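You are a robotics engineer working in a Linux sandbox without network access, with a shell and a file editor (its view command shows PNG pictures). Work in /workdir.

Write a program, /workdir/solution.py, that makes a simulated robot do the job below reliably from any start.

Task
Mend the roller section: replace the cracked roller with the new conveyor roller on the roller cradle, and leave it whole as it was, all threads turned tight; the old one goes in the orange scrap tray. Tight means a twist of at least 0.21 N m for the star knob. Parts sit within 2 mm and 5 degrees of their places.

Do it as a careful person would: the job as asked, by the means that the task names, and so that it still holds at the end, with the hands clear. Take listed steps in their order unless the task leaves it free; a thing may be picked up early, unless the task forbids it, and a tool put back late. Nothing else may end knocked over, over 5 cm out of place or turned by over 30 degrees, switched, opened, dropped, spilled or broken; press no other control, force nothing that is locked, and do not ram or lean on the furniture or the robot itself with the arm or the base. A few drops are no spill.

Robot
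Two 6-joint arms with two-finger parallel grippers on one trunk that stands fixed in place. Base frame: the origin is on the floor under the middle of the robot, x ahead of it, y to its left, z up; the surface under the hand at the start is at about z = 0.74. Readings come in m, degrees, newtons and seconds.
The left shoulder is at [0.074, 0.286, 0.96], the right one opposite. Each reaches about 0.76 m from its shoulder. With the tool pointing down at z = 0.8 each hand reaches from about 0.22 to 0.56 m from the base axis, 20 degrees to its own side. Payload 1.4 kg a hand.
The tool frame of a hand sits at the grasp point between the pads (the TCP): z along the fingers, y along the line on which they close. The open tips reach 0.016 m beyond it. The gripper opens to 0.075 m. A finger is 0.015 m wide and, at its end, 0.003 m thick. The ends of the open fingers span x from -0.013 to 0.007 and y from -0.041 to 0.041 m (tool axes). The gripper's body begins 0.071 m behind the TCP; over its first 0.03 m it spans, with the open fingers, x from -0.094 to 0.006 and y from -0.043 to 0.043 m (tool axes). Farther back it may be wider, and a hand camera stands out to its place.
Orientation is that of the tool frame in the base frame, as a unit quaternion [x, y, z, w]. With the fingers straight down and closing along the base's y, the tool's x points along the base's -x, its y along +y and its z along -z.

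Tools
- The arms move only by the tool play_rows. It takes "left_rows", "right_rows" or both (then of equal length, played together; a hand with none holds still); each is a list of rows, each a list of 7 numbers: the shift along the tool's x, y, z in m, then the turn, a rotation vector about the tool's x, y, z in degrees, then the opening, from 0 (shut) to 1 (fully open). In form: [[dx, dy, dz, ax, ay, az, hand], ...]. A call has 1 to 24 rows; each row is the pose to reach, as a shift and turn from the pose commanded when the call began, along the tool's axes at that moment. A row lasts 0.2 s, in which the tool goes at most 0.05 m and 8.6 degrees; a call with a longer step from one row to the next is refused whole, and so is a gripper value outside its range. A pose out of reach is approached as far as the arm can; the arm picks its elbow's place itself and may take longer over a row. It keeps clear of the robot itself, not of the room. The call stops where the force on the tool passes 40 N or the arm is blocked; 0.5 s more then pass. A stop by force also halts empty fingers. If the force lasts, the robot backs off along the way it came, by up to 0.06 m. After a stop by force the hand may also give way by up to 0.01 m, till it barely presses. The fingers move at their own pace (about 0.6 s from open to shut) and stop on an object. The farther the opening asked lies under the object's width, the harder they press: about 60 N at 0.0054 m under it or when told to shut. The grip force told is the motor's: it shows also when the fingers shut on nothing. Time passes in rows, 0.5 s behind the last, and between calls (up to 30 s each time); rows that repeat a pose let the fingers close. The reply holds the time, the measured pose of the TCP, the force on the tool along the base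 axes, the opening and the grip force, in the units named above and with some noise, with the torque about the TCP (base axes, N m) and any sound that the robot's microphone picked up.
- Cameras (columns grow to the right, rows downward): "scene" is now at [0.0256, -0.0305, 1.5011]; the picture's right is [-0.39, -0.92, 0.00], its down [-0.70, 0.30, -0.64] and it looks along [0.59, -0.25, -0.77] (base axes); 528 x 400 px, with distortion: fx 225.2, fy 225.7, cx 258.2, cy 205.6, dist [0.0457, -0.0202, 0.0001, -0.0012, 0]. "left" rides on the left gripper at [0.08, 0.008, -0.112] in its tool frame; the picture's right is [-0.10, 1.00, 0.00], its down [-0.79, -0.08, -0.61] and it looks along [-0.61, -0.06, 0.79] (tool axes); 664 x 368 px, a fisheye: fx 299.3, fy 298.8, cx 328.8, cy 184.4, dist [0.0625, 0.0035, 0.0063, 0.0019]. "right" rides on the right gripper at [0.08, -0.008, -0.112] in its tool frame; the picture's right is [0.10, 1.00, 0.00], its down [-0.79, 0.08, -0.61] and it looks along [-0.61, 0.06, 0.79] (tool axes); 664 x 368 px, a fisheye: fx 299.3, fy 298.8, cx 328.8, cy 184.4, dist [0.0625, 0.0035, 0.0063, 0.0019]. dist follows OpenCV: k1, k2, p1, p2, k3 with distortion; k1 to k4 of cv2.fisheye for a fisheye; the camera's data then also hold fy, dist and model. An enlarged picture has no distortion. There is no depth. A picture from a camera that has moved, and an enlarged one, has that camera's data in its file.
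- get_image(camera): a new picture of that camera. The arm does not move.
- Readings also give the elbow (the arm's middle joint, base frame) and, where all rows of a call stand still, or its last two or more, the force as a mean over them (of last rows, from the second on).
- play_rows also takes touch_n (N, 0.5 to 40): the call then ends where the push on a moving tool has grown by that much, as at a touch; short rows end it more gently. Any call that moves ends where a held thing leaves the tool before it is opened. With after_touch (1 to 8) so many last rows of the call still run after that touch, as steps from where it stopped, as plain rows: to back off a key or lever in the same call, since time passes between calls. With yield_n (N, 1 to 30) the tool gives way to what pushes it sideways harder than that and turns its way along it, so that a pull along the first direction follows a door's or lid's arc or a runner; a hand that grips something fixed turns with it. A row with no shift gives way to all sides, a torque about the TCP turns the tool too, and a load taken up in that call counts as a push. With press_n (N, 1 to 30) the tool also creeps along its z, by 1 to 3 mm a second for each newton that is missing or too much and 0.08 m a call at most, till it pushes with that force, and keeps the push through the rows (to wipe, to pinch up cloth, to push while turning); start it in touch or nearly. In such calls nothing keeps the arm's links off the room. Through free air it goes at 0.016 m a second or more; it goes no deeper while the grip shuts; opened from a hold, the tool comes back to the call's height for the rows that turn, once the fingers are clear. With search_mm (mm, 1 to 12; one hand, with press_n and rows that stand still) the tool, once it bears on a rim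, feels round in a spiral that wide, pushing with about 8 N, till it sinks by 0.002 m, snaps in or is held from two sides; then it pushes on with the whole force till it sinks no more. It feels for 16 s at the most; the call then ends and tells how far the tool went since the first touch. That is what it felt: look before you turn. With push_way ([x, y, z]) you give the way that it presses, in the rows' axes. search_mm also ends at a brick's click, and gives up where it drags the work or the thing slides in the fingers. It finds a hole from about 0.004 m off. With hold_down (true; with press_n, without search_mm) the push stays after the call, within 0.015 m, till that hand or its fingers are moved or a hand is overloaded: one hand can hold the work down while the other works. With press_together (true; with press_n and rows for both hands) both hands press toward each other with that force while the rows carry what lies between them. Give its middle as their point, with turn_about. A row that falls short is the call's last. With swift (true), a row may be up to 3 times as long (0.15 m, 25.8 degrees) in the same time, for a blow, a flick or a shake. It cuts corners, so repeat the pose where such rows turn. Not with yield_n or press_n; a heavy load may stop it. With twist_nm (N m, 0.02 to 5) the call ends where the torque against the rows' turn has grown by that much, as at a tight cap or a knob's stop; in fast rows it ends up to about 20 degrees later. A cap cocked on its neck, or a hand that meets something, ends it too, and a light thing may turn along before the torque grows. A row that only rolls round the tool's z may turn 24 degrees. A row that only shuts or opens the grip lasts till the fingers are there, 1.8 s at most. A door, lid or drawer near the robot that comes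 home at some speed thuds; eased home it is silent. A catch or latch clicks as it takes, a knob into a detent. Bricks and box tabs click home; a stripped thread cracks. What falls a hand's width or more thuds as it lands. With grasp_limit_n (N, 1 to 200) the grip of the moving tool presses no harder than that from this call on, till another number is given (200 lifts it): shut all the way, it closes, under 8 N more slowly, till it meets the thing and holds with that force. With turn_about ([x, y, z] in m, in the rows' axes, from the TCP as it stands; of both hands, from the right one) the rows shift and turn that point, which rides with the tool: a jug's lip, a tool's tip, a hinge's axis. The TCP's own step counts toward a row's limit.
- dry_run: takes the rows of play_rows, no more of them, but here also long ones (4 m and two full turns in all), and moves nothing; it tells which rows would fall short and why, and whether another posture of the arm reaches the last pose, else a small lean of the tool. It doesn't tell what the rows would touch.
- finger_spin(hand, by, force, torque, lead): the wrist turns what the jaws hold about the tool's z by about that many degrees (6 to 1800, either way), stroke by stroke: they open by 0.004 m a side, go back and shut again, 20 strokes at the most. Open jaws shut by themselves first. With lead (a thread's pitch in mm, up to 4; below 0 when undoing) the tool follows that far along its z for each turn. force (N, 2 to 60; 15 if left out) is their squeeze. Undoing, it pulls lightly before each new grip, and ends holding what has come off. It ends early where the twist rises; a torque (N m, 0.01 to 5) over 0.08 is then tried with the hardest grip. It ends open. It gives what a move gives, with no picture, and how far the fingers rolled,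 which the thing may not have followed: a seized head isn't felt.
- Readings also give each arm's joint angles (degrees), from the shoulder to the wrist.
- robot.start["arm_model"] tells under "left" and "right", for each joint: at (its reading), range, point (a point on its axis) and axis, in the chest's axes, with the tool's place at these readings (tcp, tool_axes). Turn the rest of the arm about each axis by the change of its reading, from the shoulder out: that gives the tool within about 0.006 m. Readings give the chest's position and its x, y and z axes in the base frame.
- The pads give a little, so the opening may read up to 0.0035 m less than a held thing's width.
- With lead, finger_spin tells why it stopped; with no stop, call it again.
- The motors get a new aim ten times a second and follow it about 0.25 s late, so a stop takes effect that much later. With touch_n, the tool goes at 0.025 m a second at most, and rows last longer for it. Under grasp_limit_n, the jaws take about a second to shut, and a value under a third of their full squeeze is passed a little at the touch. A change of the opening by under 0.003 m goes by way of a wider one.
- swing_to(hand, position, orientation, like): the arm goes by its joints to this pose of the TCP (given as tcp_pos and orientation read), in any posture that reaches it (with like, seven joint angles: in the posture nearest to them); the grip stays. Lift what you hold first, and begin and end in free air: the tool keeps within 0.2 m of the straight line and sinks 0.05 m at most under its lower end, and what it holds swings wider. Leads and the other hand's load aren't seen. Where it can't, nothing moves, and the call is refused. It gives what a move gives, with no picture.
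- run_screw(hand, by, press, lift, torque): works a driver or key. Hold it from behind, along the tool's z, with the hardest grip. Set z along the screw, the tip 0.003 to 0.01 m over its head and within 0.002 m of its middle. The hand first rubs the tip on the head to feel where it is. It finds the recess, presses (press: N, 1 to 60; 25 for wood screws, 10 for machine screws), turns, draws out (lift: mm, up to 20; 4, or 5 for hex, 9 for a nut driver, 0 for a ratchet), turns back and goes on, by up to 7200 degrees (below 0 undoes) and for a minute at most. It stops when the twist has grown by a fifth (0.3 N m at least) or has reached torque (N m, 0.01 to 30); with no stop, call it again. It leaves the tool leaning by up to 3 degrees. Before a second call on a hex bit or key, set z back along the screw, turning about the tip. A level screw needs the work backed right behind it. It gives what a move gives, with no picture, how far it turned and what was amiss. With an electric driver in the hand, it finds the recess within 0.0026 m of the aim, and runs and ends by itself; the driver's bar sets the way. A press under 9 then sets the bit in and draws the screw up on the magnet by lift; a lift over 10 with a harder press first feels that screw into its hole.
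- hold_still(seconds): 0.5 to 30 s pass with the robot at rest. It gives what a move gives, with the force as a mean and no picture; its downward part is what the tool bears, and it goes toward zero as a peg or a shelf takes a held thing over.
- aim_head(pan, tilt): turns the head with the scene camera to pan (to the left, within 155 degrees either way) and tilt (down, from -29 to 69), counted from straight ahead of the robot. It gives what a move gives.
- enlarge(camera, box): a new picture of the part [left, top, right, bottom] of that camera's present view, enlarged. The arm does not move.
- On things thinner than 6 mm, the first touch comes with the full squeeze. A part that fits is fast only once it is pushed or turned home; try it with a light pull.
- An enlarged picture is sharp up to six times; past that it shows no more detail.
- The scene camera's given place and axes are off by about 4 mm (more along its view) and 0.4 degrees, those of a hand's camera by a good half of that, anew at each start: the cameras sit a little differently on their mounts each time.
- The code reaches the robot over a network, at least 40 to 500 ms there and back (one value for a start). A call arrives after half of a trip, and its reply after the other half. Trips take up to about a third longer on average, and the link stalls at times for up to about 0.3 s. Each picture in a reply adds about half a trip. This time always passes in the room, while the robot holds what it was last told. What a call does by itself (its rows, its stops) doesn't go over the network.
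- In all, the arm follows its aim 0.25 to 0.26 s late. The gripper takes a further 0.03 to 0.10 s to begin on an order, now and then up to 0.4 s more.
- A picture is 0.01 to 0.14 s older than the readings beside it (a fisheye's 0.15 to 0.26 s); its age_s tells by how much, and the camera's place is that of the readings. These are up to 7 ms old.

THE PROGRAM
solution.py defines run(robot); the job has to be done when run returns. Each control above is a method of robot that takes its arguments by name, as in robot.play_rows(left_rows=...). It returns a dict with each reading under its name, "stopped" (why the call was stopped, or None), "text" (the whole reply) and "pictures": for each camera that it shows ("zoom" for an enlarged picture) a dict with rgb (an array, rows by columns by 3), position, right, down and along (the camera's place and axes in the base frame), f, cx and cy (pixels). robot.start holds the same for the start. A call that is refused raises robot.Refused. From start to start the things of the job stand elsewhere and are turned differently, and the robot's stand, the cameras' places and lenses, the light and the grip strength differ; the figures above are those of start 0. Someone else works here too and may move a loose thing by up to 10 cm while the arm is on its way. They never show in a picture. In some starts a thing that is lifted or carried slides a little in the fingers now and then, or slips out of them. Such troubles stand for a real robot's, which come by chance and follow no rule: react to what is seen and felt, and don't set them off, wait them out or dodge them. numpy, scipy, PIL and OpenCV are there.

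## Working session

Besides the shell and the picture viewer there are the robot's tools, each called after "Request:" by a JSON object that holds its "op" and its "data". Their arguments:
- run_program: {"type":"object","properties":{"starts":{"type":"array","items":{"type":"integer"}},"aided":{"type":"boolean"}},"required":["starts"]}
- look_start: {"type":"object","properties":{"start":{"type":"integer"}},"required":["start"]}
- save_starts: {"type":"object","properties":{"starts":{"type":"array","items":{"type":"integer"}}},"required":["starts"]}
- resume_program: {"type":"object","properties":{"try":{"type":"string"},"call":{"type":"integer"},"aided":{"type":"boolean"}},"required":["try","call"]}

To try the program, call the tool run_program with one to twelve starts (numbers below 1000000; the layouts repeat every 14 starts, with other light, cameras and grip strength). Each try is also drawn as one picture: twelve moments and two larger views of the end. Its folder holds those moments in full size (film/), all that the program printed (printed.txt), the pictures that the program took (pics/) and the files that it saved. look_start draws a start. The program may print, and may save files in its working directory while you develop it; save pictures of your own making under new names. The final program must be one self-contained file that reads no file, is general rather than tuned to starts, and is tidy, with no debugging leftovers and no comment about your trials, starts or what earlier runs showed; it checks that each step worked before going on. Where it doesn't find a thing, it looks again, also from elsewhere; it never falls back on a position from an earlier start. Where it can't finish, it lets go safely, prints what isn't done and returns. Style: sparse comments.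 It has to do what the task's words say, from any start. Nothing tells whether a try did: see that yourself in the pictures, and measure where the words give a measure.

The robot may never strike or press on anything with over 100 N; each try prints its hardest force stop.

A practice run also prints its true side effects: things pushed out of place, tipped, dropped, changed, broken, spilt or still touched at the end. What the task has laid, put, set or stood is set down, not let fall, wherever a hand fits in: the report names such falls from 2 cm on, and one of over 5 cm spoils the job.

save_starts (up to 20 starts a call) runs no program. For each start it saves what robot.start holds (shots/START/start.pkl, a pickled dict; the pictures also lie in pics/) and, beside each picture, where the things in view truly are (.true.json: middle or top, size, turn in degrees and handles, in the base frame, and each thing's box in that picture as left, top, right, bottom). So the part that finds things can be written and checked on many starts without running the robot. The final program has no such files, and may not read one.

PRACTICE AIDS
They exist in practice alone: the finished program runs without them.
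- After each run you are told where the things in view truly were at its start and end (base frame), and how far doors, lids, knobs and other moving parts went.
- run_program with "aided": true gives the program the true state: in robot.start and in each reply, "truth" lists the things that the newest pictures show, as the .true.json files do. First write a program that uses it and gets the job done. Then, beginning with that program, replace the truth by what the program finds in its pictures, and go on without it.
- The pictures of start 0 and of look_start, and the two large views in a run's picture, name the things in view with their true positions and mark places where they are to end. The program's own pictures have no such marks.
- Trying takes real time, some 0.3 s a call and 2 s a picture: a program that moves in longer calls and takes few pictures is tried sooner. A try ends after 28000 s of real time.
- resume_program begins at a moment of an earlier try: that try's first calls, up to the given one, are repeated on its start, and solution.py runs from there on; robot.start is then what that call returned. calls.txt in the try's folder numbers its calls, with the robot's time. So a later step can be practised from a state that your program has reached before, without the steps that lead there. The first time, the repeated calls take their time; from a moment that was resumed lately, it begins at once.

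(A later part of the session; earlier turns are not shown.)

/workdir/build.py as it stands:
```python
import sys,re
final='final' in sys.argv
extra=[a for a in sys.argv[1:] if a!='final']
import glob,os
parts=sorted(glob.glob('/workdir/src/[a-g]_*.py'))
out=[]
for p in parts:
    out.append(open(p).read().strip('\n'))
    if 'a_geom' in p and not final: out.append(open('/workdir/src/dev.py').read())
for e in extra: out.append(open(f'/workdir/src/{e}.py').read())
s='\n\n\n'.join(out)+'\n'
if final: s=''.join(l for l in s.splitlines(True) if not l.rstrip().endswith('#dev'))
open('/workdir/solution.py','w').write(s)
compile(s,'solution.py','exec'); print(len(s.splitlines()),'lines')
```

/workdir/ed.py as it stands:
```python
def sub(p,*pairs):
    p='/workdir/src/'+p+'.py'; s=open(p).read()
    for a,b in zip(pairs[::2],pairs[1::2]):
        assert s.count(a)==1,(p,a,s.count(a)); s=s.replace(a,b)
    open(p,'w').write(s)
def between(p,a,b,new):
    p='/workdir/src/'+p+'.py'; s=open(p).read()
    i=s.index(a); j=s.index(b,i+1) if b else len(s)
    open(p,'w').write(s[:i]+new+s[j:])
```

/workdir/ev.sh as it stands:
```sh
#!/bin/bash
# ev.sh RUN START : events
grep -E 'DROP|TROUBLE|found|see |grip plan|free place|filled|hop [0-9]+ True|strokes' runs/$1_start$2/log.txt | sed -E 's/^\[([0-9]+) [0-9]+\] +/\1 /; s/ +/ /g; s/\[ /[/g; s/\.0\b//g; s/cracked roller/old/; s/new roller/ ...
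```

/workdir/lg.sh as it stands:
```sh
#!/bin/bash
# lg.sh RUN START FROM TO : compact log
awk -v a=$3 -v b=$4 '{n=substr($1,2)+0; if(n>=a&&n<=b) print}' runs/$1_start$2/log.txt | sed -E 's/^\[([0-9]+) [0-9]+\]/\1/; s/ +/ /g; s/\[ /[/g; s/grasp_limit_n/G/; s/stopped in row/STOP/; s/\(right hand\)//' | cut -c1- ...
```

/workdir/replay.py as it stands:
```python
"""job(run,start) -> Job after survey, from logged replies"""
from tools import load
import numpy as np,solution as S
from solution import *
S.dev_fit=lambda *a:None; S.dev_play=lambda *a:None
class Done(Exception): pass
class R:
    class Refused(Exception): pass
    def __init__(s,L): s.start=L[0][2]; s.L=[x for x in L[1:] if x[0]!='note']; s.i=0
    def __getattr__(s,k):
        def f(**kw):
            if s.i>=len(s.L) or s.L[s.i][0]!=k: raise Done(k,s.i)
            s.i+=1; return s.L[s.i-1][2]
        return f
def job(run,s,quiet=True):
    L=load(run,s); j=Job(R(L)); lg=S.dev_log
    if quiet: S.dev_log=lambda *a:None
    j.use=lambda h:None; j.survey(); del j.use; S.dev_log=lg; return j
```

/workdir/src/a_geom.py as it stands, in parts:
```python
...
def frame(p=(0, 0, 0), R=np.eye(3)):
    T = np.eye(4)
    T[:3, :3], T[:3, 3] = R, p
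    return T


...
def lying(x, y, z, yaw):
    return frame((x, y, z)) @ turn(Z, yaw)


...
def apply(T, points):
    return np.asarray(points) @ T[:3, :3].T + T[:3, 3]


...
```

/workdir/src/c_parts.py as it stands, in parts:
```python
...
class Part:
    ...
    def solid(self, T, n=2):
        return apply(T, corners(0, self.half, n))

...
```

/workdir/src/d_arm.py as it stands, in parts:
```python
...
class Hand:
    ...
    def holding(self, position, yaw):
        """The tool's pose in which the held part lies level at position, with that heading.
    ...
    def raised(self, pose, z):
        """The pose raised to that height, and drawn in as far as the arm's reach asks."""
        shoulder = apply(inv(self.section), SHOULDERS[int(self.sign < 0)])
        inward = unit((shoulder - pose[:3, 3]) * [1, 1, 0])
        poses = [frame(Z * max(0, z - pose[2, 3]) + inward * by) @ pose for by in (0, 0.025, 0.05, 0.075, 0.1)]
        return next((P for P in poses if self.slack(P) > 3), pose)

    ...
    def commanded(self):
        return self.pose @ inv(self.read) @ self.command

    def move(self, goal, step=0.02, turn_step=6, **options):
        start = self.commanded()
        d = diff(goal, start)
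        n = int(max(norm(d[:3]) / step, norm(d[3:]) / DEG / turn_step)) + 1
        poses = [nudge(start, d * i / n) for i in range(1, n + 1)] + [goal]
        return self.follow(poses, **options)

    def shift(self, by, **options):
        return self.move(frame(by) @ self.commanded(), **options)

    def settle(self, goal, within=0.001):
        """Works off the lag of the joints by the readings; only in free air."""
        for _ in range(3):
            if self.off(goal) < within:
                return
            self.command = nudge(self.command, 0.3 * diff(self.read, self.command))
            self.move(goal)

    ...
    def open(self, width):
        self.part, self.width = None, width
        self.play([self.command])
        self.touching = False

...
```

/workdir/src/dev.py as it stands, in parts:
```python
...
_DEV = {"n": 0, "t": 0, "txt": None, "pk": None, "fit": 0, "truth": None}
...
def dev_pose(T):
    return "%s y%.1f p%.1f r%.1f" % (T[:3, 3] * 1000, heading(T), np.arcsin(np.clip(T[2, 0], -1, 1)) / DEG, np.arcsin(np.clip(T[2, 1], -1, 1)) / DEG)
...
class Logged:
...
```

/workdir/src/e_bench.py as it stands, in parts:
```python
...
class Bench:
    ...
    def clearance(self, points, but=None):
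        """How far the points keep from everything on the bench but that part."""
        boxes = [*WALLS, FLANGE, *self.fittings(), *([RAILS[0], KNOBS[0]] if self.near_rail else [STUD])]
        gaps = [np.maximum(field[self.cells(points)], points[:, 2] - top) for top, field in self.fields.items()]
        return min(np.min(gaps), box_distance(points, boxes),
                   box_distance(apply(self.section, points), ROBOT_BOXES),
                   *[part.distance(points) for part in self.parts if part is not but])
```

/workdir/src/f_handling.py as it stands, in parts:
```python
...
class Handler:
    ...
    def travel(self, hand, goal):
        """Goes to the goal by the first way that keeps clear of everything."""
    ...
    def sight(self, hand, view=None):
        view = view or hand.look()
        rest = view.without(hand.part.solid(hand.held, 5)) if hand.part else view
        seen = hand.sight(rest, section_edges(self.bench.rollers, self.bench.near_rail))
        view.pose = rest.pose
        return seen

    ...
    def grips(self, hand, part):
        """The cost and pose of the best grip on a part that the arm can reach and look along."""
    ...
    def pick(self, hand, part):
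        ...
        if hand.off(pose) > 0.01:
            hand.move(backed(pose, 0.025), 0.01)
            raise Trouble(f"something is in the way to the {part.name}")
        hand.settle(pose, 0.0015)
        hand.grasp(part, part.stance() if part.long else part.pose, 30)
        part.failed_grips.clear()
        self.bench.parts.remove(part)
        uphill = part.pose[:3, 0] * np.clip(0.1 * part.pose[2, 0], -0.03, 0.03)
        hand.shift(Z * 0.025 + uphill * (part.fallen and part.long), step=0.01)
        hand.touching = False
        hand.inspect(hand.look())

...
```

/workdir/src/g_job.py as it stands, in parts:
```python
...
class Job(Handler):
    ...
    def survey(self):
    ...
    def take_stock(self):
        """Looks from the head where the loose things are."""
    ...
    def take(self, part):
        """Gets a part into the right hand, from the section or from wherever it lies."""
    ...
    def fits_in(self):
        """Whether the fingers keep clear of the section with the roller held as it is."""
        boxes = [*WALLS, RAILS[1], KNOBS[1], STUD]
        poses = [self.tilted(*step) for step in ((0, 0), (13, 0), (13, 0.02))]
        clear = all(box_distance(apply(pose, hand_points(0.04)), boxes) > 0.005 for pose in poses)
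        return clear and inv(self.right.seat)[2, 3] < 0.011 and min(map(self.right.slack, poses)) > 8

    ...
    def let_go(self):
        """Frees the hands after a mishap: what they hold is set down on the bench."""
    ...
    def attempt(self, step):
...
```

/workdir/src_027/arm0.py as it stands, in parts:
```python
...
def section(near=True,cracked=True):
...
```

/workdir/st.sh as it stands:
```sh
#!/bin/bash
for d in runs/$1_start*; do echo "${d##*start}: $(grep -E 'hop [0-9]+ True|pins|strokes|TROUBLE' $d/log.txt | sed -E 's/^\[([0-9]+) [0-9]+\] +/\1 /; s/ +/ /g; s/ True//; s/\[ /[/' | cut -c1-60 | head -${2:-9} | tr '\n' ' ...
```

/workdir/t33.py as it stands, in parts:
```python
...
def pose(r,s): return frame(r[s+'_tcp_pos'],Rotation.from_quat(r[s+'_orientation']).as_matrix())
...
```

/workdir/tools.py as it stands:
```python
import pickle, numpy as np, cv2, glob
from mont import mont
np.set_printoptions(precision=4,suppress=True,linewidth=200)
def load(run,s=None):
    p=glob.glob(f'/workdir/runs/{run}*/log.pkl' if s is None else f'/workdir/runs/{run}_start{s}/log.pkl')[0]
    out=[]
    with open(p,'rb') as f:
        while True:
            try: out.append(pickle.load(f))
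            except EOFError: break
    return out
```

Request:
{"op": "run_program", "data": {"starts": [57,58,59,60,61,62,63,64,65,66,67,68], "aided": false}}

```text
start 57: the program ran to its end; ended at 754 s after 481 calls; force stops 0; side effects: none; picture: runs/031_start57/film.png
truly, at the start (base frame, m): conveyor roller middle [0.515, -0.023, 0.785], turned -90.0 degrees; conveyor roller middle [0.515, -0.074, 0.785], turned -90.0 degrees; conveyor roller middle [0.515, -0.125, 0.785], turned -90.0 degrees; conveyor roller middle [0.662, -0.376, 0.752], turned -171.0 degrees; conveyor roller middle [0.515, -0.226, 0.785], turned -90.0 degrees; conveyor roller middle [0.515, -0.277, 0.785], turned -90.0 degrees; guide rail middle [0.455, -0.15, 0.8], turned -90.0 degrees; guide rail middle [0.575, -0.15, 0.8], turned -90.0 degrees; star knob middle [0.455, -0.15, 0.82], turned -90.0 degrees; star knob middle [0.575, -0.15, 0.82], turned -90.0 degrees; cracked roller middle [0.515, -0.175, 0.785], turned -90.0 degrees; orange scrap tray top [0.515, 0.16, 0.744], turned -90.0 degrees; bearing box middle [0.24, 0.01, 0.757], turned -95.0 degrees; photo eye box middle [0.28, -0.41, 0.755], turned -98.0 degrees; scrap tray middle [0.515, 0.16, 0.757], turned -90.0 degrees; roller cradle middle [0.515, -0.45, 0.749], turned -90.0 degrees
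truly, at the end (base frame, m): conveyor roller middle [0.515, -0.023, 0.785], turned -90.0 degrees; conveyor roller middle [0.515, -0.074, 0.785], turned -90.0 degrees; conveyor roller middle [0.515, -0.125, 0.785], turned -90.0 degrees; conveyor roller middle [0.516, -0.175, 0.785], turned -90.0 degrees; conveyor roller middle [0.515, -0.226, 0.785], turned -90.0 degrees; conveyor roller middle [0.515, -0.277, 0.785], turned -90.0 degrees; guide rail middle [0.455, -0.15, 0.8], turned -90.0 degrees; guide rail middle [0.575, -0.15, 0.8], turned -90.0 degrees; star knob middle [0.455, -0.15, 0.82], turned 18.0 degrees; star knob middle [0.575, -0.15, 0.82], turned -125.0 degrees; cracked roller middle [0.517, 0.158, 0.756], turned -90.0 degrees; orange scrap tray top [0.515, 0.16, 0.744], turned -90.0 degrees; photo eye box middle [0.28, -0.41, 0.755], turned -98.0 degrees

start 58: the program ran to its end; ended at 660 s after 428 calls; force stops 0; side effects: none; picture: runs/031_start58/film.png
truly, at the start (base frame, m): conveyor roller middle [0.515, 0.027, 0.785], turned -90.0 degrees; conveyor roller middle [0.515, -0.024, 0.785], turned -90.0 degrees; conveyor roller middle [0.515, -0.075, 0.785], turned -90.0 degrees; conveyor roller middle [0.382, -0.305, 0.752], turned 167.0 degrees; conveyor roller middle [0.515, -0.176, 0.785], turned -90.0 degrees; conveyor roller middle [0.515, -0.227, 0.785], turned -90.0 degrees; guide rail middle [0.455, -0.1, 0.8], turned -90.0 degrees; guide rail middle [0.575, -0.1, 0.8], turned -90.0 degrees; star knob middle [0.455, -0.1, 0.82], turned -90.0 degrees; star knob middle [0.575, -0.1, 0.82], turned -90.0 degrees; cracked roller middle [0.515, -0.125, 0.785], turned -90.0 degrees; orange scrap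 tray top [0.515, 0.21, 0.744], turned -90.0 degrees; bearing box middle [0.24, 0.06, 0.757], turned -95.0 degrees; photo eye box middle [0.28, -0.36, 0.755], turned -98.0 degrees; scrap tray middle [0.515, 0.21, 0.757], turned -90.0 degrees; roller cradle middle [0.515, -0.4, 0.749], turned -90.0 degrees
truly, at the end (base frame, m): conveyor roller middle [0.515, 0.027, 0.785], turned -90.0 degrees; conveyor roller middle [0.515, -0.024, 0.785], turned -90.0 degrees; conveyor roller middle [0.515, -0.075, 0.785], turned -90.0 degrees; conveyor roller middle [0.516, -0.125, 0.785], turned 90.0 degrees; conveyor roller middle [0.515, -0.176, 0.785], turned -90.0 degrees; conveyor roller middle [0.515, -0.227, 0.785], turned -90.0 degrees; guide rail middle [0.455, -0.1, 0.8], turned -90.0 degrees; guide rail middle [0.575, -0.1, 0.8], turned -90.0 degrees; star knob middle [0.455, -0.1, 0.82], turned 16.0 degrees; star knob middle [0.575, -0.1, 0.82], turned -124.0 degrees; cracked roller middle [0.515, 0.21, 0.756], turned -90.0 degrees; orange scrap tray top [0.515, 0.21, 0.744], turned -90.0 degrees; photo eye box middle [0.28, -0.36, 0.755], turned -98.0 degrees

start 59: the program ran to its end; ended at 665 s after 437 calls; force stops 0; side effects: none; picture: runs/031_start59/film.png
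truly, at the start (base frame, m): conveyor roller middle [0.515, -0.073, 0.785], turned -90.0 degrees; conveyor roller middle [0.515, -0.124, 0.785], turned -90.0 degrees; conveyor roller middle [0.515, -0.175, 0.785], turned -90.0 degrees; conveyor roller middle [0.522, -0.602, 0.752], turned -45.0 degrees; conveyor roller middle [0.515, -0.276, 0.785], turned -90.0 degrees; conveyor roller middle [0.515, -0.327, 0.785], turned -90.0 degrees; guide rail middle [0.455, -0.2, 0.8], turned -90.0 degrees; guide rail middle [0.575, -0.2, 0.8], turned -90.0 degrees; star knob middle [0.455, -0.2, 0.82], turned -90.0 degrees; star knob middle [0.575, -0.2, 0.82], turned -90.0 degrees; cracked roller middle [0.515, -0.225, 0.785], turned -90.0 degrees; orange scrap tray top [0.515, 0.11, 0.744], turned -90.0 degrees; bearing box middle [0.24, -0.04, 0.757], turned -95.0 degrees; scrap tray middle [0.515, 0.11, 0.757], turned -90.0 degrees; photo eye box middle [0.28, -0.46, 0.755], turned -98.0 degrees; roller cradle middle [0.515, -0.5, 0.749], turned -90.0 degrees
truly, at the end (base frame, m): conveyor roller middle [0.515, -0.073, 0.785], turned -90.0 degrees; conveyor roller middle [0.515, -0.124, 0.785], turned -90.0 degrees; conveyor roller middle [0.515, -0.175, 0.785], turned -90.0 degrees; conveyor roller middle [0.516, -0.225, 0.785], turned -90.0 degrees; conveyor roller middle [0.515, -0.276, 0.785], turned -90.0 degrees; conveyor roller middle [0.515, -0.327, 0.785], turned -90.0 degrees; guide rail middle [0.455, -0.2, 0.8], turned -90.0 degrees; guide rail middle [0.575, -0.2, 0.8], turned -90.0 degrees; star knob middle [0.455, -0.2, 0.82], turned 23.0 degrees; star knob middle [0.575, -0.2, 0.82], turned -122.0 degrees; cracked roller middle [0.517, 0.109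, 0.756], turned -90.0 degrees; orange scrap tray top [0.515, 0.11, 0.744], turned -90.0 degrees; photo eye box middle [0.28, -0.46, 0.755], turned -98.0 degrees

start 60: the program ran to its end; ended at 741 s after 479 calls; force stops 0; side effects: none; picture: runs/031_start60/film.png
truly, at the start (base frame, m): conveyor roller middle [0.515, -0.073, 0.785], turned -90.0 degrees; conveyor roller middle [0.515, -0.124, 0.785], turned -90.0 degrees; conveyor roller middle [0.515, -0.175, 0.785], turned -90.0 degrees; conveyor roller middle [0.64, -0.361, 0.752], turned -179.0 degrees; conveyor roller middle [0.515, -0.276, 0.785], turned -90.0 degrees; conveyor roller middle [0.515, -0.327, 0.785], turned -90.0 degrees; guide rail middle [0.455, -0.2, 0.8], turned -90.0 degrees; guide rail middle [0.575, -0.2, 0.8], turned -90.0 degrees; star knob middle [0.455, -0.2, 0.82], turned -90.0 degrees; star knob middle [0.575, -0.2, 0.82], turned -90.0 degrees; cracked roller middle [0.515, -0.225, 0.785], turned -90.0 degrees; orange scrap tray top [0.515, 0.11, 0.744], turned -90.0 degrees; photo eye box middle [0.28, -0.46, 0.755], turned -98.0 degrees; bearing box middle [0.24, -0.04, 0.757], turned -95.0 degrees; scrap tray middle [0.515, 0.11, 0.757], turned -90.0 degrees; roller cradle middle [0.515, -0.5, 0.749], turned -90.0 degrees
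truly, at the end (base frame, m): conveyor roller middle [0.515, -0.073, 0.785], turned -90.0 degrees; conveyor roller middle [0.515, -0.124, 0.785], turned -90.0 degrees; conveyor roller middle [0.515, -0.175, 0.785], turned -90.0 degrees; conveyor roller middle [0.516, -0.225, 0.785], turned 90.0 degrees; conveyor roller middle [0.515, -0.276, 0.785], turned -90.0 degrees; conveyor roller middle [0.515, -0.327, 0.785], turned -90.0 degrees; guide rail middle [0.455, -0.199, 0.8], turned -90.0 degrees; guide rail middle [0.575, -0.2, 0.8], turned -90.0 degrees; star knob middle [0.455, -0.2, 0.82], turned 13.0 degrees; star knob middle [0.575, -0.2, 0.82], turned -125.0 degrees; cracked roller middle [0.517, 0.112, 0.757], turned 90.0 degrees; orange scrap tray top [0.515, 0.11, 0.744], turned -90.0 degrees; photo eye box middle [0.28, -0.46, 0.755], turned -98.0 degrees

start 61: the program ran to its end; ended at 733 s after 453 calls; force stops 0; side effects: none; picture: runs/031_start61/film.png
truly, at the start (base frame, m): conveyor roller middle [0.515, 0.027, 0.785], turned -90.0 degrees; conveyor roller middle [0.515, -0.024, 0.785], turned -90.0 degrees; conveyor roller middle [0.515, -0.075, 0.785], turned -90.0 degrees; conveyor roller middle [0.328, -0.141, 0.752], turned 19.0 degrees; conveyor roller middle [0.515, -0.176, 0.785], turned -90.0 degrees; conveyor roller middle [0.515, -0.227, 0.785], turned -90.0 degrees; guide rail middle [0.455, -0.1, 0.8], turned -90.0 degrees; guide rail middle [0.575, -0.1, 0.8], turned -90.0 degrees; star knob middle [0.455, -0.1, 0.82], turned -90.0 degrees; star knob middle [0.575, -0.1, 0.82], turned -90.0 degrees; cracked roller middle [0.515, -0.125, 0.785], turned -90.0 degrees; orange scrap tray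 top [0.515, 0.21, 0.744], turned -90.0 degrees; bearing box middle [0.24, 0.06, 0.757], turned -95.0 degrees; photo eye box middle [0.28, -0.36, 0.755], turned -98.0 degrees; scrap tray middle [0.515, 0.21, 0.757], turned -90.0 degrees; roller cradle middle [0.515, -0.4, 0.749], turned -90.0 degrees
truly, at the end (base frame, m): conveyor roller middle [0.515, 0.027, 0.785], turned -90.0 degrees; conveyor roller middle [0.515, -0.024, 0.785], turned -90.0 degrees; conveyor roller middle [0.515, -0.075, 0.785], turned -90.0 degrees; conveyor roller middle [0.515, -0.125, 0.785], turned -90.0 degrees; conveyor roller middle [0.515, -0.176, 0.785], turned -90.0 degrees; conveyor roller middle [0.515, -0.227, 0.785], turned -90.0 degrees; guide rail middle [0.455, -0.099, 0.8], turned -90.0 degrees; guide rail middle [0.575, -0.1, 0.8], turned -90.0 degrees; star knob middle [0.455, -0.1, 0.82], turned 18.0 degrees; star knob middle [0.575, -0.1, 0.82], turned -125.0 degrees; cracked roller middle [0.521, 0.209, 0.756], turned -90.0 degrees; orange scrap tray top [0.515, 0.21, 0.744], turned -90.0 degrees; photo eye box middle [0.28, -0.36, 0.755], turned -98.0 degrees

start 62: the program ran to its end; ended at 723 s after 469 calls; force stops 0; side effects: none; picture: runs/031_start62/film.png
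truly, at the start (base frame, m): conveyor roller middle [0.515, -0.023, 0.785], turned -90.0 degrees; conveyor roller middle [0.515, -0.074, 0.785], turned -90.0 degrees; conveyor roller middle [0.515, -0.125, 0.785], turned -90.0 degrees; conveyor roller middle [0.611, -0.451, 0.752], turned 170.0 degrees; conveyor roller middle [0.515, -0.226, 0.785], turned -90.0 degrees; conveyor roller middle [0.515, -0.277, 0.785], turned -90.0 degrees; guide rail middle [0.455, -0.15, 0.8], turned -90.0 degrees; guide rail middle [0.575, -0.15, 0.8], turned -90.0 degrees; star knob middle [0.455, -0.15, 0.82], turned -90.0 degrees; star knob middle [0.575, -0.15, 0.82], turned -90.0 degrees; cracked roller middle [0.515, -0.175, 0.785], turned -90.0 degrees; orange scrap tray top [0.515, 0.16, 0.744], turned -90.0 degrees; bearing box middle [0.24, 0.01, 0.757], turned -95.0 degrees; photo eye box middle [0.28, -0.41, 0.755], turned -98.0 degrees; scrap tray middle [0.515, 0.16, 0.757], turned -90.0 degrees; roller cradle middle [0.515, -0.45, 0.749], turned -90.0 degrees
truly, at the end (base frame, m): conveyor roller middle [0.515, -0.023, 0.785], turned -90.0 degrees; conveyor roller middle [0.515, -0.074, 0.785], turned -90.0 degrees; conveyor roller middle [0.515, -0.125, 0.785], turned -90.0 degrees; conveyor roller middle [0.516, -0.176, 0.785], turned -90.0 degrees; conveyor roller middle [0.515, -0.226, 0.785], turned -90.0 degrees; conveyor roller middle [0.515, -0.277, 0.785], turned -90.0 degrees; guide rail middle [0.455, -0.151, 0.8], turned -90.0 degrees; guide rail middle [0.575, -0.15, 0.8], turned -90.0 degrees; star knob middle [0.455, -0.15, 0.82], turned 19.0 degrees; star knob middle [0.575, -0.15, 0.82], turned -122.0 degrees; cracked roller middle [0.516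, 0.158, 0.756], turned -90.0 degrees; orange scrap tray top [0.515, 0.16, 0.744], turned -90.0 degrees; photo eye box middle [0.28, -0.41, 0.755], turned -98.0 degrees

start 63: the program ran to its end; ended at 786 s after 447 calls; force stops 0; side effects: none; picture: runs/031_start63/film.png
truly, at the start (base frame, m): conveyor roller middle [0.515, 0.027, 0.785], turned -90.0 degrees; conveyor roller middle [0.515, -0.024, 0.785], turned -90.0 degrees; conveyor roller middle [0.515, -0.075, 0.785], turned -90.0 degrees; conveyor roller middle [0.671, -0.376, 0.752], turned 66.0 degrees; conveyor roller middle [0.515, -0.176, 0.785], turned -90.0 degrees; conveyor roller middle [0.515, -0.227, 0.785], turned -90.0 degrees; guide rail middle [0.455, -0.1, 0.8], turned -90.0 degrees; guide rail middle [0.575, -0.1, 0.8], turned -90.0 degrees; star knob middle [0.455, -0.1, 0.82], turned -90.0 degrees; star knob middle [0.575, -0.1, 0.82], turned -90.0 degrees; cracked roller middle [0.515, -0.125, 0.785], turned -90.0 degrees; orange scrap tray top [0.515, 0.21, 0.744], turned -90.0 degrees; bearing box middle [0.24, 0.06, 0.757], turned -95.0 degrees; photo eye box middle [0.28, -0.36, 0.755], turned -98.0 degrees; scrap tray middle [0.515, 0.21, 0.757], turned -90.0 degrees; roller cradle middle [0.515, -0.4, 0.749], turned -90.0 degrees
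truly, at the end (base frame, m): conveyor roller middle [0.515, 0.027, 0.785], turned -90.0 degrees; conveyor roller middle [0.515, -0.024, 0.785], turned -90.0 degrees; conveyor roller middle [0.515, -0.075, 0.785], turned -90.0 degrees; conveyor roller middle [0.516, -0.125, 0.785], turned 90.0 degrees; conveyor roller middle [0.515, -0.176, 0.785], turned -90.0 degrees; conveyor roller middle [0.515, -0.227, 0.785], turned -90.0 degrees; guide rail middle [0.455, -0.1, 0.8], turned -90.0 degrees; guide rail middle [0.575, -0.1, 0.8], turned -90.0 degrees; star knob middle [0.455, -0.1, 0.82], turned 15.0 degrees; star knob middle [0.575, -0.1, 0.82], turned -123.0 degrees; cracked roller middle [0.516, 0.209, 0.756], turned -90.0 degrees; orange scrap tray top [0.515, 0.21, 0.744], turned -90.0 degrees; photo eye box middle [0.28, -0.36, 0.755], turned -98.0 degrees

start 64: the program ran to its end; ended at 683 s after 445 calls; force stops 0; side effects: none; picture: runs/031_start64/film.png
truly, at the start (base frame, m): conveyor roller middle [0.515, -0.023, 0.785], turned -90.0 degrees; conveyor roller middle [0.515, -0.074, 0.785], turned -90.0 degrees; conveyor roller middle [0.515, -0.125, 0.785], turned -90.0 degrees; conveyor roller middle [0.35, -0.205, 0.752], turned -157.0 degrees; conveyor roller middle [0.515, -0.226, 0.785], turned -90.0 degrees; conveyor roller middle [0.515, -0.277, 0.785], turned -90.0 degrees; guide rail middle [0.455, -0.15, 0.8], turned -90.0 degrees; guide rail middle [0.575, -0.15, 0.8], turned -90.0 degrees; star knob middle [0.455, -0.15, 0.82], turned -90.0 degrees; star knob middle [0.575, -0.15, 0.82], turned -90.0 degrees; cracked roller middle [0.515, -0.175, 0.785], turned -90.0 degrees; orange scrap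 tray top [0.515, 0.16, 0.744], turned -90.0 degrees; bearing box middle [0.24, 0.01, 0.757], turned -95.0 degrees; photo eye box middle [0.28, -0.41, 0.755], turned -98.0 degrees; scrap tray middle [0.515, 0.16, 0.757], turned -90.0 degrees; roller cradle middle [0.515, -0.45, 0.749], turned -90.0 degrees
truly, at the end (base frame, m): conveyor roller middle [0.515, -0.023, 0.785], turned -90.0 degrees; conveyor roller middle [0.515, -0.074, 0.785], turned -90.0 degrees; conveyor roller middle [0.515, -0.125, 0.785], turned -90.0 degrees; conveyor roller middle [0.516, -0.175, 0.785], turned -90.0 degrees; conveyor roller middle [0.515, -0.226, 0.785], turned -90.0 degrees; conveyor roller middle [0.515, -0.277, 0.785], turned -90.0 degrees; guide rail middle [0.455, -0.15, 0.8], turned -90.0 degrees; guide rail middle [0.575, -0.15, 0.8], turned -90.0 degrees; star knob middle [0.455, -0.15, 0.82], turned 22.0 degrees; star knob middle [0.575, -0.15, 0.82], turned -125.0 degrees; cracked roller middle [0.52, 0.159, 0.756], turned -90.0 degrees; orange scrap tray top [0.515, 0.16, 0.744], turned -90.0 degrees; photo eye box middle [0.28, -0.41, 0.755], turned -98.0 degrees

start 65: the program ran to its end; ended at 696 s after 434 calls; force stops 0; side effects: none; picture: runs/031_start65/film.png
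truly, at the start (base frame, m): conveyor roller middle [0.515, 0.027, 0.785], turned -90.0 degrees; conveyor roller middle [0.515, -0.024, 0.785], turned -90.0 degrees; conveyor roller middle [0.515, -0.075, 0.785], turned -90.0 degrees; conveyor roller middle [0.4, -0.311, 0.752], turned 59.0 degrees; conveyor roller middle [0.515, -0.176, 0.785], turned -90.0 degrees; conveyor roller middle [0.515, -0.227, 0.785], turned -90.0 degrees; guide rail middle [0.455, -0.1, 0.8], turned -90.0 degrees; guide rail middle [0.575, -0.1, 0.8], turned -90.0 degrees; star knob middle [0.455, -0.1, 0.82], turned -90.0 degrees; star knob middle [0.575, -0.1, 0.82], turned -90.0 degrees; cracked roller middle [0.515, -0.125, 0.785], turned -90.0 degrees; orange scrap tray top [0.515, 0.21, 0.744], turned -90.0 degrees; bearing box middle [0.24, 0.06, 0.757], turned -95.0 degrees; photo eye box middle [0.28, -0.36, 0.755], turned -98.0 degrees; scrap tray middle [0.515, 0.21, 0.757], turned -90.0 degrees; roller cradle middle [0.515, -0.4, 0.749], turned -90.0 degrees
truly, at the end (base frame, m): conveyor roller middle [0.515, 0.027, 0.785], turned -90.0 degrees; conveyor roller middle [0.515, -0.024, 0.785], turned -90.0 degrees; conveyor roller middle [0.515, -0.075, 0.785], turned -90.0 degrees; conveyor roller middle [0.516, -0.125, 0.785], turned 90.0 degrees; conveyor roller middle [0.515, -0.176, 0.785], turned -90.0 degrees; conveyor roller middle [0.515, -0.227, 0.785], turned -90.0 degrees; guide rail middle [0.455, -0.1, 0.8], turned -90.0 degrees; guide rail middle [0.575, -0.1, 0.8], turned -90.0 degrees; star knob middle [0.455, -0.1, 0.82], turned 18.0 degrees; star knob middle [0.575, -0.1, 0.82], turned -125.0 degrees; cracked roller middle [0.516, 0.211, 0.756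], turned -90.0 degrees; orange scrap tray top [0.515, 0.21, 0.744], turned -90.0 degrees; photo eye box middle [0.28, -0.36, 0.755], turned -98.0 degrees

start 66: the program ran to its end; ended at 773 s after 444 calls; force stops 0; side effects: none; picture: runs/031_start66/film.png
truly, at the start (base frame, m): conveyor roller middle [0.515, -0.023, 0.785], turned -90.0 degrees; conveyor roller middle [0.515, -0.074, 0.785], turned -90.0 degrees; conveyor roller middle [0.515, -0.125, 0.785], turned -90.0 degrees; conveyor roller middle [0.503, -0.568, 0.752], turned -56.0 degrees; conveyor roller middle [0.515, -0.226, 0.785], turned -90.0 degrees; conveyor roller middle [0.515, -0.277, 0.785], turned -90.0 degrees; guide rail middle [0.455, -0.15, 0.8], turned -90.0 degrees; guide rail middle [0.575, -0.15, 0.8], turned -90.0 degrees; star knob middle [0.455, -0.15, 0.82], turned -90.0 degrees; star knob middle [0.575, -0.15, 0.82], turned -90.0 degrees; cracked roller middle [0.515, -0.175, 0.785], turned -90.0 degrees; orange scrap tray top [0.515, 0.16, 0.744], turned -90.0 degrees; bearing box middle [0.24, 0.01, 0.757], turned -95.0 degrees; photo eye box middle [0.28, -0.41, 0.755], turned -98.0 degrees; scrap tray middle [0.515, 0.16, 0.757], turned -90.0 degrees; roller cradle middle [0.531, -0.48, 0.749], turned -54.0 degrees
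truly, at the end (base frame, m): conveyor roller middle [0.515, -0.023, 0.785], turned -90.0 degrees; conveyor roller middle [0.515, -0.074, 0.785], turned -90.0 degrees; conveyor roller middle [0.515, -0.125, 0.785], turned -90.0 degrees; conveyor roller middle [0.516, -0.175, 0.785], turned -90.0 degrees; conveyor roller middle [0.515, -0.226, 0.785], turned -90.0 degrees; conveyor roller middle [0.515, -0.277, 0.785], turned -90.0 degrees; guide rail middle [0.455, -0.15, 0.8], turned -90.0 degrees; guide rail middle [0.575, -0.15, 0.8], turned -90.0 degrees; star knob middle [0.455, -0.15, 0.82], turned 15.0 degrees; star knob middle [0.575, -0.15, 0.82], turned -128.0 degrees; cracked roller middle [0.518, 0.159, 0.756], turned -90.0 degrees; orange scrap tray top [0.515, 0.16, 0.744], turned -90.0 degrees; photo eye box middle [0.28, -0.41, 0.755], turned -98.0 degrees

start 67: the program ran to its end; ended at 1023 s after 556 calls; force stops 0; side effects: none; picture: runs/031_start67/film.png
truly, at the start (base frame, m): conveyor roller middle [0.515, -0.023, 0.785], turned -90.0 degrees; conveyor roller middle [0.515, -0.074, 0.785], turned -90.0 degrees; conveyor roller middle [0.515, -0.125, 0.785], turned -90.0 degrees; conveyor roller middle [0.53, -0.529, 0.752], turned -148.0 degrees; conveyor roller middle [0.515, -0.226, 0.785], turned -90.0 degrees; conveyor roller middle [0.515, -0.277, 0.785], turned -90.0 degrees; guide rail middle [0.455, -0.15, 0.8], turned -90.0 degrees; guide rail middle [0.575, -0.15, 0.8], turned -90.0 degrees; star knob middle [0.455, -0.15, 0.82], turned -90.0 degrees; star knob middle [0.575, -0.15, 0.82], turned -90.0 degrees; cracked roller middle [0.515, -0.175, 0.785], turned -90.0 degrees; orange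 scrap tray top [0.515, 0.16, 0.744], turned -90.0 degrees; bearing box middle [0.24, 0.01, 0.757], turned -95.0 degrees; photo eye box middle [0.28, -0.41, 0.755], turned -98.0 degrees; scrap tray middle [0.515, 0.16, 0.757], turned -90.0 degrees; roller cradle middle [0.515, -0.448, 0.749], turned -90.0 degrees
truly, at the end (base frame, m): conveyor roller middle [0.515, -0.023, 0.785], turned -90.0 degrees; conveyor roller middle [0.515, -0.074, 0.785], turned -90.0 degrees; conveyor roller middle [0.515, -0.125, 0.785], turned -90.0 degrees; conveyor roller middle [0.516, -0.175, 0.785], turned -90.0 degrees; conveyor roller middle [0.515, -0.226, 0.785], turned -90.0 degrees; conveyor roller middle [0.515, -0.277, 0.785], turned -90.0 degrees; guide rail middle [0.455, -0.15, 0.8], turned -90.0 degrees; guide rail middle [0.575, -0.15, 0.8], turned -90.0 degrees; star knob middle [0.455, -0.15, 0.82], turned 113.0 degrees; star knob middle [0.575, -0.15, 0.82], turned -125.0 degrees; cracked roller middle [0.519, 0.159, 0.757], turned -90.0 degrees; orange scrap tray top [0.515, 0.16, 0.744], turned -90.0 degrees; photo eye box middle [0.28, -0.41, 0.755], turned -98.0 degrees

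start 68: the program ran to its end; ended at 797 s after 437 calls; force stops 0; side effects: none; picture: runs/031_start68/film.png
truly, at the start (base frame, m): conveyor roller middle [0.515, -0.073, 0.785], turned -90.0 degrees; conveyor roller middle [0.515, -0.124, 0.785], turned -90.0 degrees; conveyor roller middle [0.515, -0.175, 0.785], turned -90.0 degrees; conveyor roller middle [0.39, -0.559, 0.752], turned 135.0 degrees; conveyor roller middle [0.515, -0.276, 0.785], turned -90.0 degrees; conveyor roller middle [0.515, -0.327, 0.785], turned -90.0 degrees; guide rail middle [0.455, -0.2, 0.8], turned -90.0 degrees; guide rail middle [0.575, -0.2, 0.8], turned -90.0 degrees; star knob middle [0.455, -0.2, 0.82], turned -90.0 degrees; star knob middle [0.575, -0.2, 0.82], turned -90.0 degrees; cracked roller middle [0.515, -0.225, 0.785], turned -90.0 degrees; orange scrap tray top [0.515, 0.11, 0.744], turned -90.0 degrees; bearing box middle [0.24, -0.04, 0.757], turned -95.0 degrees; photo eye box middle [0.28, -0.46, 0.755], turned -98.0 degrees; scrap tray middle [0.515, 0.11, 0.757], turned -90.0 degrees; roller cradle middle [0.515, -0.5, 0.749], turned -90.0 degrees
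truly, at the end (base frame, m): conveyor roller middle [0.515, -0.073, 0.785], turned -90.0 degrees; conveyor roller middle [0.515, -0.124, 0.785], turned -90.0 degrees; conveyor roller middle [0.515, -0.175, 0.785], turned -90.0 degrees; conveyor roller middle [0.516, -0.225, 0.785], turned 90.0 degrees; conveyor roller middle [0.515, -0.276, 0.785], turned -90.0 degrees; conveyor roller middle [0.515, -0.327, 0.785], turned -90.0 degrees; guide rail middle [0.455, -0.199, 0.8], turned -90.0 degrees; guide rail middle [0.575, -0.2, 0.8], turned -90.0 degrees; star knob middle [0.455, -0.2, 0.82], turned 20.0 degrees; star knob middle [0.575, -0.2, 0.82], turned -125.0 degrees; cracked roller middle [0.518, 0.108, 0.757], turned -90.0 degrees; orange scrap tray top [0.515, 0.11, 0.744], turned -90.0 degrees; photo eye box middle [0.28, -0.46, 0.755], turned -98.0 degrees
```

```bash
cd /workdir; cp -r src src_031; ./st.sh 031 8 | sed -E 's/\[[^]]*\]?//g' | cut -c1-170; grep -h twists runs/031_start5[789]/log.txt | sed -E 's/ +/ /g; s/\.[0-9]//g'; grep -h "merit mm" runs/031_start*/log.txt | awk '{if ($NF<-15) print}' | cut -c1-100 | head -20
```

```text
57: 235 hop 1 |269 hop 0 |332 hop 3 |417 strokes 9|
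58: 226 hop 1 |256 hop 0 |297 hop 1 |369 strokes 9|
59: 241 hop 0 |273 hop 0 |306 hop 0 |375 strokes 9|
60: 254 hop 0 |288 hop 0 |353 hop 3 |423 strokes 9|
61: 239 hop 0 |277 hop 1 |320 hop 1 |394 strokes 9|
62: 223 TROUBLE the right arm cannot reach  |275 hop 0 |312 hop 0 |345 hop 0 |414 strokes 9|
63: 245 hop 1 |281 hop 0 |316 hop 0 |389 strokes 9|
64: 233 hop 0 |265 hop 0 |299 hop 0 |380 strokes 9|
65: 206 hop 0 |239 hop 0 |298 hop 3 |373 strokes 9|
66: 232 hop 0 |271 hop 0 |306 hop 0 |386 strokes 9|
67: 226 hop 0 |245 TROUBLE the guide rail slipped out of the fingers |276 hop 0 |296 TROUBLE the star knob slipped out of the fingers |340 TROUBLE the star knob slipped o
68: 222 hop 0 |262 hop 1 |312 hop 1 |383 strokes 9|
[446 708] twists [ 7 11 16 22 26 27 30 37 36 42 48 55]
[474 741] twists [ 5 1 10 10 20 35 27 36 42 37 44 42 60]
[396 620] twists [11 17 22 24 29 43 38 45 43 52]
[421 648] twists [ 4 8 13 15 13 22 23 41 30 29 39 42 47]
[403 623] twists [ 6 11 14 12 20 23 29 35 34 40 44 51]
[430 653] twists [ 6 7 14 11 12 14 31 45 40 33 50 53]
[117 204] travel right [-60.0  -0.0  61.0] y90.0 p0.0 r0.0 merit mm -17.26
[210 350] travel right [-16.3 -25.0  81.9] y-0.0 p12.9 r0.0 merit mm -17.64
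[108 187] travel right [-60.0  -0.0  61.0] y90.0 p0.0 r0.0 merit mm -16.98
[199 318] travel right [-15.5 -25.1  76.4] y-0.1 p12.8 r-0.0 merit mm -17.64
[115 200] travel right [-60.0  -0.0  61.0] y90.0 p0.0 r0.0 merit mm -17.63
[214 338] travel right [-17.6 -25.3  80.2] y0.0 p12.5 r0.0 merit mm -17.63
[113 199] travel right [-60.0  -0.0  61.0] y90.0 p0.0 r0.0 merit mm -17.66
[235 387] travel right [-16.6 -25.3  77.3] y0.1 p12.4 r0.0 merit mm -17.64
[212 355] travel right [-17.0 -25.3  76.7] y-0.2 p13.4 r-0.1 merit mm -17.63
[121 199] travel right [-60.0  -0.0  61.0] y90.0 p0.0 r0.0 merit mm -17.17
[254 400] travel right [-16.2 -25.2  80.1] y0.0 p12.5 r0.0 merit mm -17.64
[122 234] travel right [-60.0  -0.0  61.0] y90.0 p0.0 r0.0 merit mm -16.96
[225 402] travel right [-34.5 -25.2  83.0] y-0.2 p12.1 r-0.0 merit mm -17.64
[217 346] travel right [-15.2 -25.1  77.1] y-0.0 p13.6 r-0.0 merit mm -17.64
[111 200] travel right [-60.0  -0.0  61.0] y90.0 p0.0 r0.0 merit mm -17.57
[196 328] travel right [-16.8 -25.3  77.5] y0.0 p12.1 r0.0 merit mm -17.63
[119 228] travel right [-60.0  -0.0  61.0] y90.0 p0.0 r0.0 merit mm -17.70
[215 386] travel right [-17.7 -25.2  77.9] y0.1 p11.9 r0.0 merit mm -17.63
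[115 222] travel right [-60.0  -0.0  61.0] y90.0 p0.0 r0.0 merit mm -17.24
[205 368] travel right [-16.8 -25.3  78.4] y0.0 p12.4 r0.0 merit mm -17.64
```

```bash
cd /workdir; ./lg.sh 031 62 216 224 140 | grep -v "fit#"; ./ev.sh 031 67 240 | grep -E "TROUBLE|found.*True|free|hop|strokes"|cut -c1-90; grep -h "merit mm" runs/031_start*/log.txt | awk '{if ($NF<-18.5) print}' | cut -c1-100 | head; ./lg.sh 031 57 196 210 150 | grep -E "travel|^[0-9]+ r" | tail -8
```

```text
216 r [102.8 -303.1 5.3] y-104.6 p27.3 r8.4 lag [1.7 -0.0 3.3 -0.3 -0.4 -0.1] F [-1.6 -0.4 -0.1] Mz 0.02 w 39.1/0 
217 r [100.1 -302.5 -3.3] y-104.2 p27.3 r7.5 lag [-1.0 0.7 -5.5 -0.1 0.5 -0.2] F [1.6 -0.1 0.0] Mz -0.02 w 39.1/0 
218 r [101.6 -303.3 2.5] y-104.4 p27.3 r8.2 lag [0.6 -0.2 0.5 -0.2 -0.1 -0.1] F [-0.3 -0.8 -0.4] Mz -0.01 w 39.1/0 
219 r [103.9 -316.6 -14.4] y-104.8 p27.4 r8.7 lag [1.9 -1.7 5.7 -0.4 -0.6 -0.2] F [-0.8 0.0 -0.4] Mz 0.01 w 39.1/0 
220 r [100.8 -315.3 -23.6] y-103.8 p27.0 r7.7 lag [-1.1 -0.4 -3.7 0.1 0.2 0.3] F [2.3 -0.3 -0.8] Mz 0.00 w 39.1/0 
221 r [103.0 -315.5 -16.4] y-104.3 p27.0 r8.4 lag [1.0 -0.6 3.7 -0.0 -0.4 0.2] F [-1.3 -0.4 0.7] Mz -0.03 w 39.1/0 
222 r [100.9 -314.6 -19.8] y-104.1 p27.0 r7.7 lag [-1.1 0.3 0.1 0.2 0.3 -0.1] F [1.7 0.5 0.7] Mz 0.01 w 39.1/0 
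223 r [100.2 -314.4 -21.5] y-103.9 p26.9 r7.5 lag [-1.6 0.5 -1.6 0.2 0.3 0.1] F [-0.5 0.4 0.5] Mz -0.04 w 23.7/29 G=30 
223 TROUBLE the right arm cannot reach [0.1 -0.3 0.0] 
224 r [77.4 -307.3 16.8] y-103.6 p26.9 r7.2 lag [0.9 -0.8 -1.8 0.1 0.3 0.2] F [2.5 0.0 -1.1] Mz -0.02 w 23.7/28 
245 TROUBLE the rail slipped out of the fingers 
276 hop 0 True [-60.9 -0.8 35.9]
296 TROUBLE the knob slipped out of the fingers 
305 found knob [-107.2 -59.8 -35.9] y-172.6 p0 r0 up 1.00 True 1.46
317 free place knob 1.80 [-140 -30 -40] 0
340 TROUBLE the knob slipped out of the fingers 
349 found knob [-113.9 -29.1 -38.3] y-22 p0.1 r0.7 up -1.00 True 1.35
361 free place knob 3.39 [-240 -50 -40] -45
378 free place knob 3.35 [-240 -50 -40] -45
423 hop 1 True [-60 -0.6 38.7]
501 strokes 9
203 r [138.1 -215.6 -3.4] y-89.3 p25.9 r15.3 lag [0.7 -0.2 3.3 0.1 -0.3 -0.0] F [-0.2 0.3 -0.1] Mz 0.01 w 39.1/0 
204 r [139.1 -215.8 -3.7] y-89.4 p25.9 r15.5 lag [1.7 -0.4 3.0 0.1 -0.5 -0.1] F [-0.2 0.3 -0.3] Mz -0.02 w 39.1/0 
205 r [138.6 -215.9 -4.7] y-89.3 p26.2 r15.4 lag [1.2 -0.5 2.0 -0.2 -0.4 -0.1] F [0.8 0.3 0.5] Mz -0.01 w 39.1/0 
206 r [137.1 -215.5 -7.9] y-89.0 p25.9 r14.8 lag [-0.2 -0.1 -1.4 0.0 0.2 0.0] F [-0.6 1.0 -0.1] Mz -0.01 w 39.1/0 
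207 r [144.6 -225.4 -26.9] y-89.2 p26.0 r14.9 lag [-0.1 0.3 1.2 0.0 0.0 -0.1] F [-1.2 0.9 -0.6] Mz -0.01 w 39.1/0 
208 r [145.4 -223.8 -27.3] y-89.0 p26.0 r14.9 lag [0.7 1.9 0.5 -0.0 0.1 0.0] F [-2.9 0.3 2.4] Mz 0.02 w 23.8/31 G=30 
209 r [138.7 -225.1 -16.6] y-88.4 p25.8 r13.5 lag [-5.8 0.6 -14.2 0.2 1.6 -0.1] F [1.7 0.4 -1.4] Mz -0.04 w 23.8/31 
210 travel right [-16.3 -25.0 81.9] y-0.0 p12.9 r0.0 merit mm -17.64
```

```bash
cd /workdir; python3 - <<'E'
from ed import *
sub('f_handling','''        hand.shift(Z * 0.025 + uphill * (part.fallen and part.long), step=0.01)
''','''        lifted = frame(uphill * (part.fallen and part.long)) @ hand.commanded()
        hand.move(hand.raised(lifted, lifted[2, 3] + 0.025), 0.01)
''')
E
python3 build.py; grep -hoE "(sound|heard).*" runs/031_start*/log.txt | sort | uniq -c | head; python3 - <<'E'
import json,glob
f=sorted(glob.glob('/workdir/shots/0/**/*scene*.true.json',recursive=True))[0]
d=json.load(open(f)); d=d if isinstance(d,list) else d.get('things',d)
for t in d:
    if 'cradle' in str(t): print(t)
E
cat > t34.py <<'E'
from replay import *
import sys
S.dev_log=lambda *a:None
j=job('031',int(sys.argv[1])); b=j.bench; h=j.right; n=j.new; yc=b.section[1,3]
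b.near_rail=False
print('yc',round(yc,2))
for x in np.arange(.70,.279,-.06):
    row=[]
    for y in np.arange(-.2,-.63,-.07):
        cs=[]
        for yaw in (0,45,90,135):
            n.pose=inv(b.section)@lying(x,y,0,yaw); n.pose[2,3]=TABLE+ROLLER_R
            if b.clearance(n.solid(n.pose,5),n)<0.01: cs.append(' .'); continue
            c=j.grips(h,n)[0]; cs.append('XX' if c==np.inf else '%2d'%min(99,c))
        row.append(' '.join(cs))
    print('%.2f'%x,' | '.join(row),flush=True)
E
time python3 t34.py 58; python3 show.py 031 s57 p199 p202 c=2 w=500
```

```text
1848 lines
      1 heard: thud
{'name': 'roller cradle', 'centre': [0.515, -0.5, 0.749], 'size': [0.06, 0.1, 0.018], 'yaw': -90.0, 'tilt': 0, 'foot_top_z': [0.74, 0.758], 'box': [312, 196, 327, 215]}
yc -0.1
0.70  .  . 14  . |  .  . 14 15 |  2  5 14 10 |  4  5 14  3 |  2  9 14  9 |  4 16 17  8 | 16 XX XX 18
0.64  .  . 32  . |  .  1  4  . |  .  .  3  1 |  .  2  3  . |  1  3  4  1 |  1  7  6  2 |  2 14  9  2
0.58  .  .  .  . |  .  .  .  . |  .  .  .  . |  .  .  .  . |  0  0  .  . |  0  1  1  0 |  1  7  2  1
0.52  .  .  .  . |  .  .  .  . |  .  .  .  . |  .  .  .  . |  0  .  .  . |  0  0  0  0 |  0  1  0  0
0.46  .  .  .  . |  .  .  .  . |  .  5  .  . |  .  .  .  . |  0  .  .  0 |  0  0  0  0 |  0  0  0  0
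0.40  .  .  4  . |  .  .  0  0 |  .  0  0  0 |  .  0  0  0 |  0  0  0  0 |  0  0  0  0 |  0  0  0  0
0.34  1  0  0  0 |  .  .  .  0 |  .  .  .  . |  .  .  .  . |  1  0  .  . |  0  0  0  0 |  0  0  0  0
0.28  3  3  0  3 |  .  .  .  . |  .  .  .  . |  .  .  .  . |  1  .  .  3 |  0  0  0  1 |  0  0  0  0
real	4m5.356s
user	4m3.997s
sys	0m0.480s
Traceback (most recent call last):
  File "/workdir/show.py", line 12, in <module>
    if t[0]=='p': im=cv2.resize(pics[int(t[1:])][:,:,::-1],None,fx=k,fy=k,interpolation=cv2.INTER_CUBIC); l='s%d %s'%(cur,t)
                                ~~~~^^^^^^^^^^^^
KeyError: 199
```

```bash
cd /workdir; grep "see new" runs/031_start63/log.txt runs/031_start67/log.txt | cut -c1-60; python3 show.py 031 s67 p$(grep -m1 "see new" runs/031_start67/log.txt | cut -c2-4) s63 p$(grep -m1 "see new" runs/031_start63/log.txt | cut -c2-4) c=2 w=700
```

```text
runs/031_start63/log.txt:[215 388] see new roller [ 157.9 -2
runs/031_start63/log.txt:[217 391] see new roller [ 157.1 -2
runs/031_start67/log.txt:[197 358] see new roller [  14.9 -3
runs/031_start67/log.txt:[199 360] see new roller [  14.7 -3
```

View /workdir/pics/a.png

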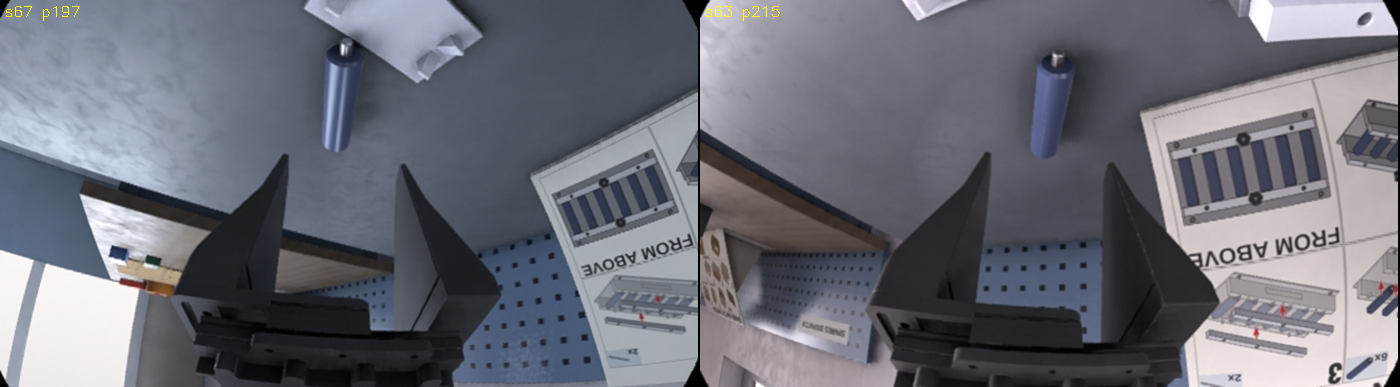

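```bash
cd /workdir; cat > src/x11.py <<'E'
def run(robot):
    robot = Logged(robot)
    job = Job(robot); job.survey(); h = job.right
    c = [t for t in robot.start["truth"] if t["name"] == "roller cradle"][0]
    p = apply(inv(job.bench.section), c["centre"]); yaw = c["yaw"] + 90
    job.take(job.new)
    pose = h.holding((p[0], p[1], TABLE + 0.028), yaw)
    job.travel(h, frame(Z * 0.04) @ pose); job.sight(h); h.settle(frame(Z * 0.03) @ pose)
    job.lay(h, pose)
    job.new.pose = None; job.new.fallen = False
    job.bench.parts.remove(job.new)
    job.take_stock()
    print([t["centre"] for t in _DEV["truth"] if t["name"] == "conveyor roller" and abs(t["centre"][1] - c["centre"][1]) < .05])
    job.attempt(lambda: job.take(job.new))
    print("fits", job.fits_in(), dev_pose(inv(h.seat)))
    job.let_go()
E
python3 build.py x11
```

```text
1867 lines
```

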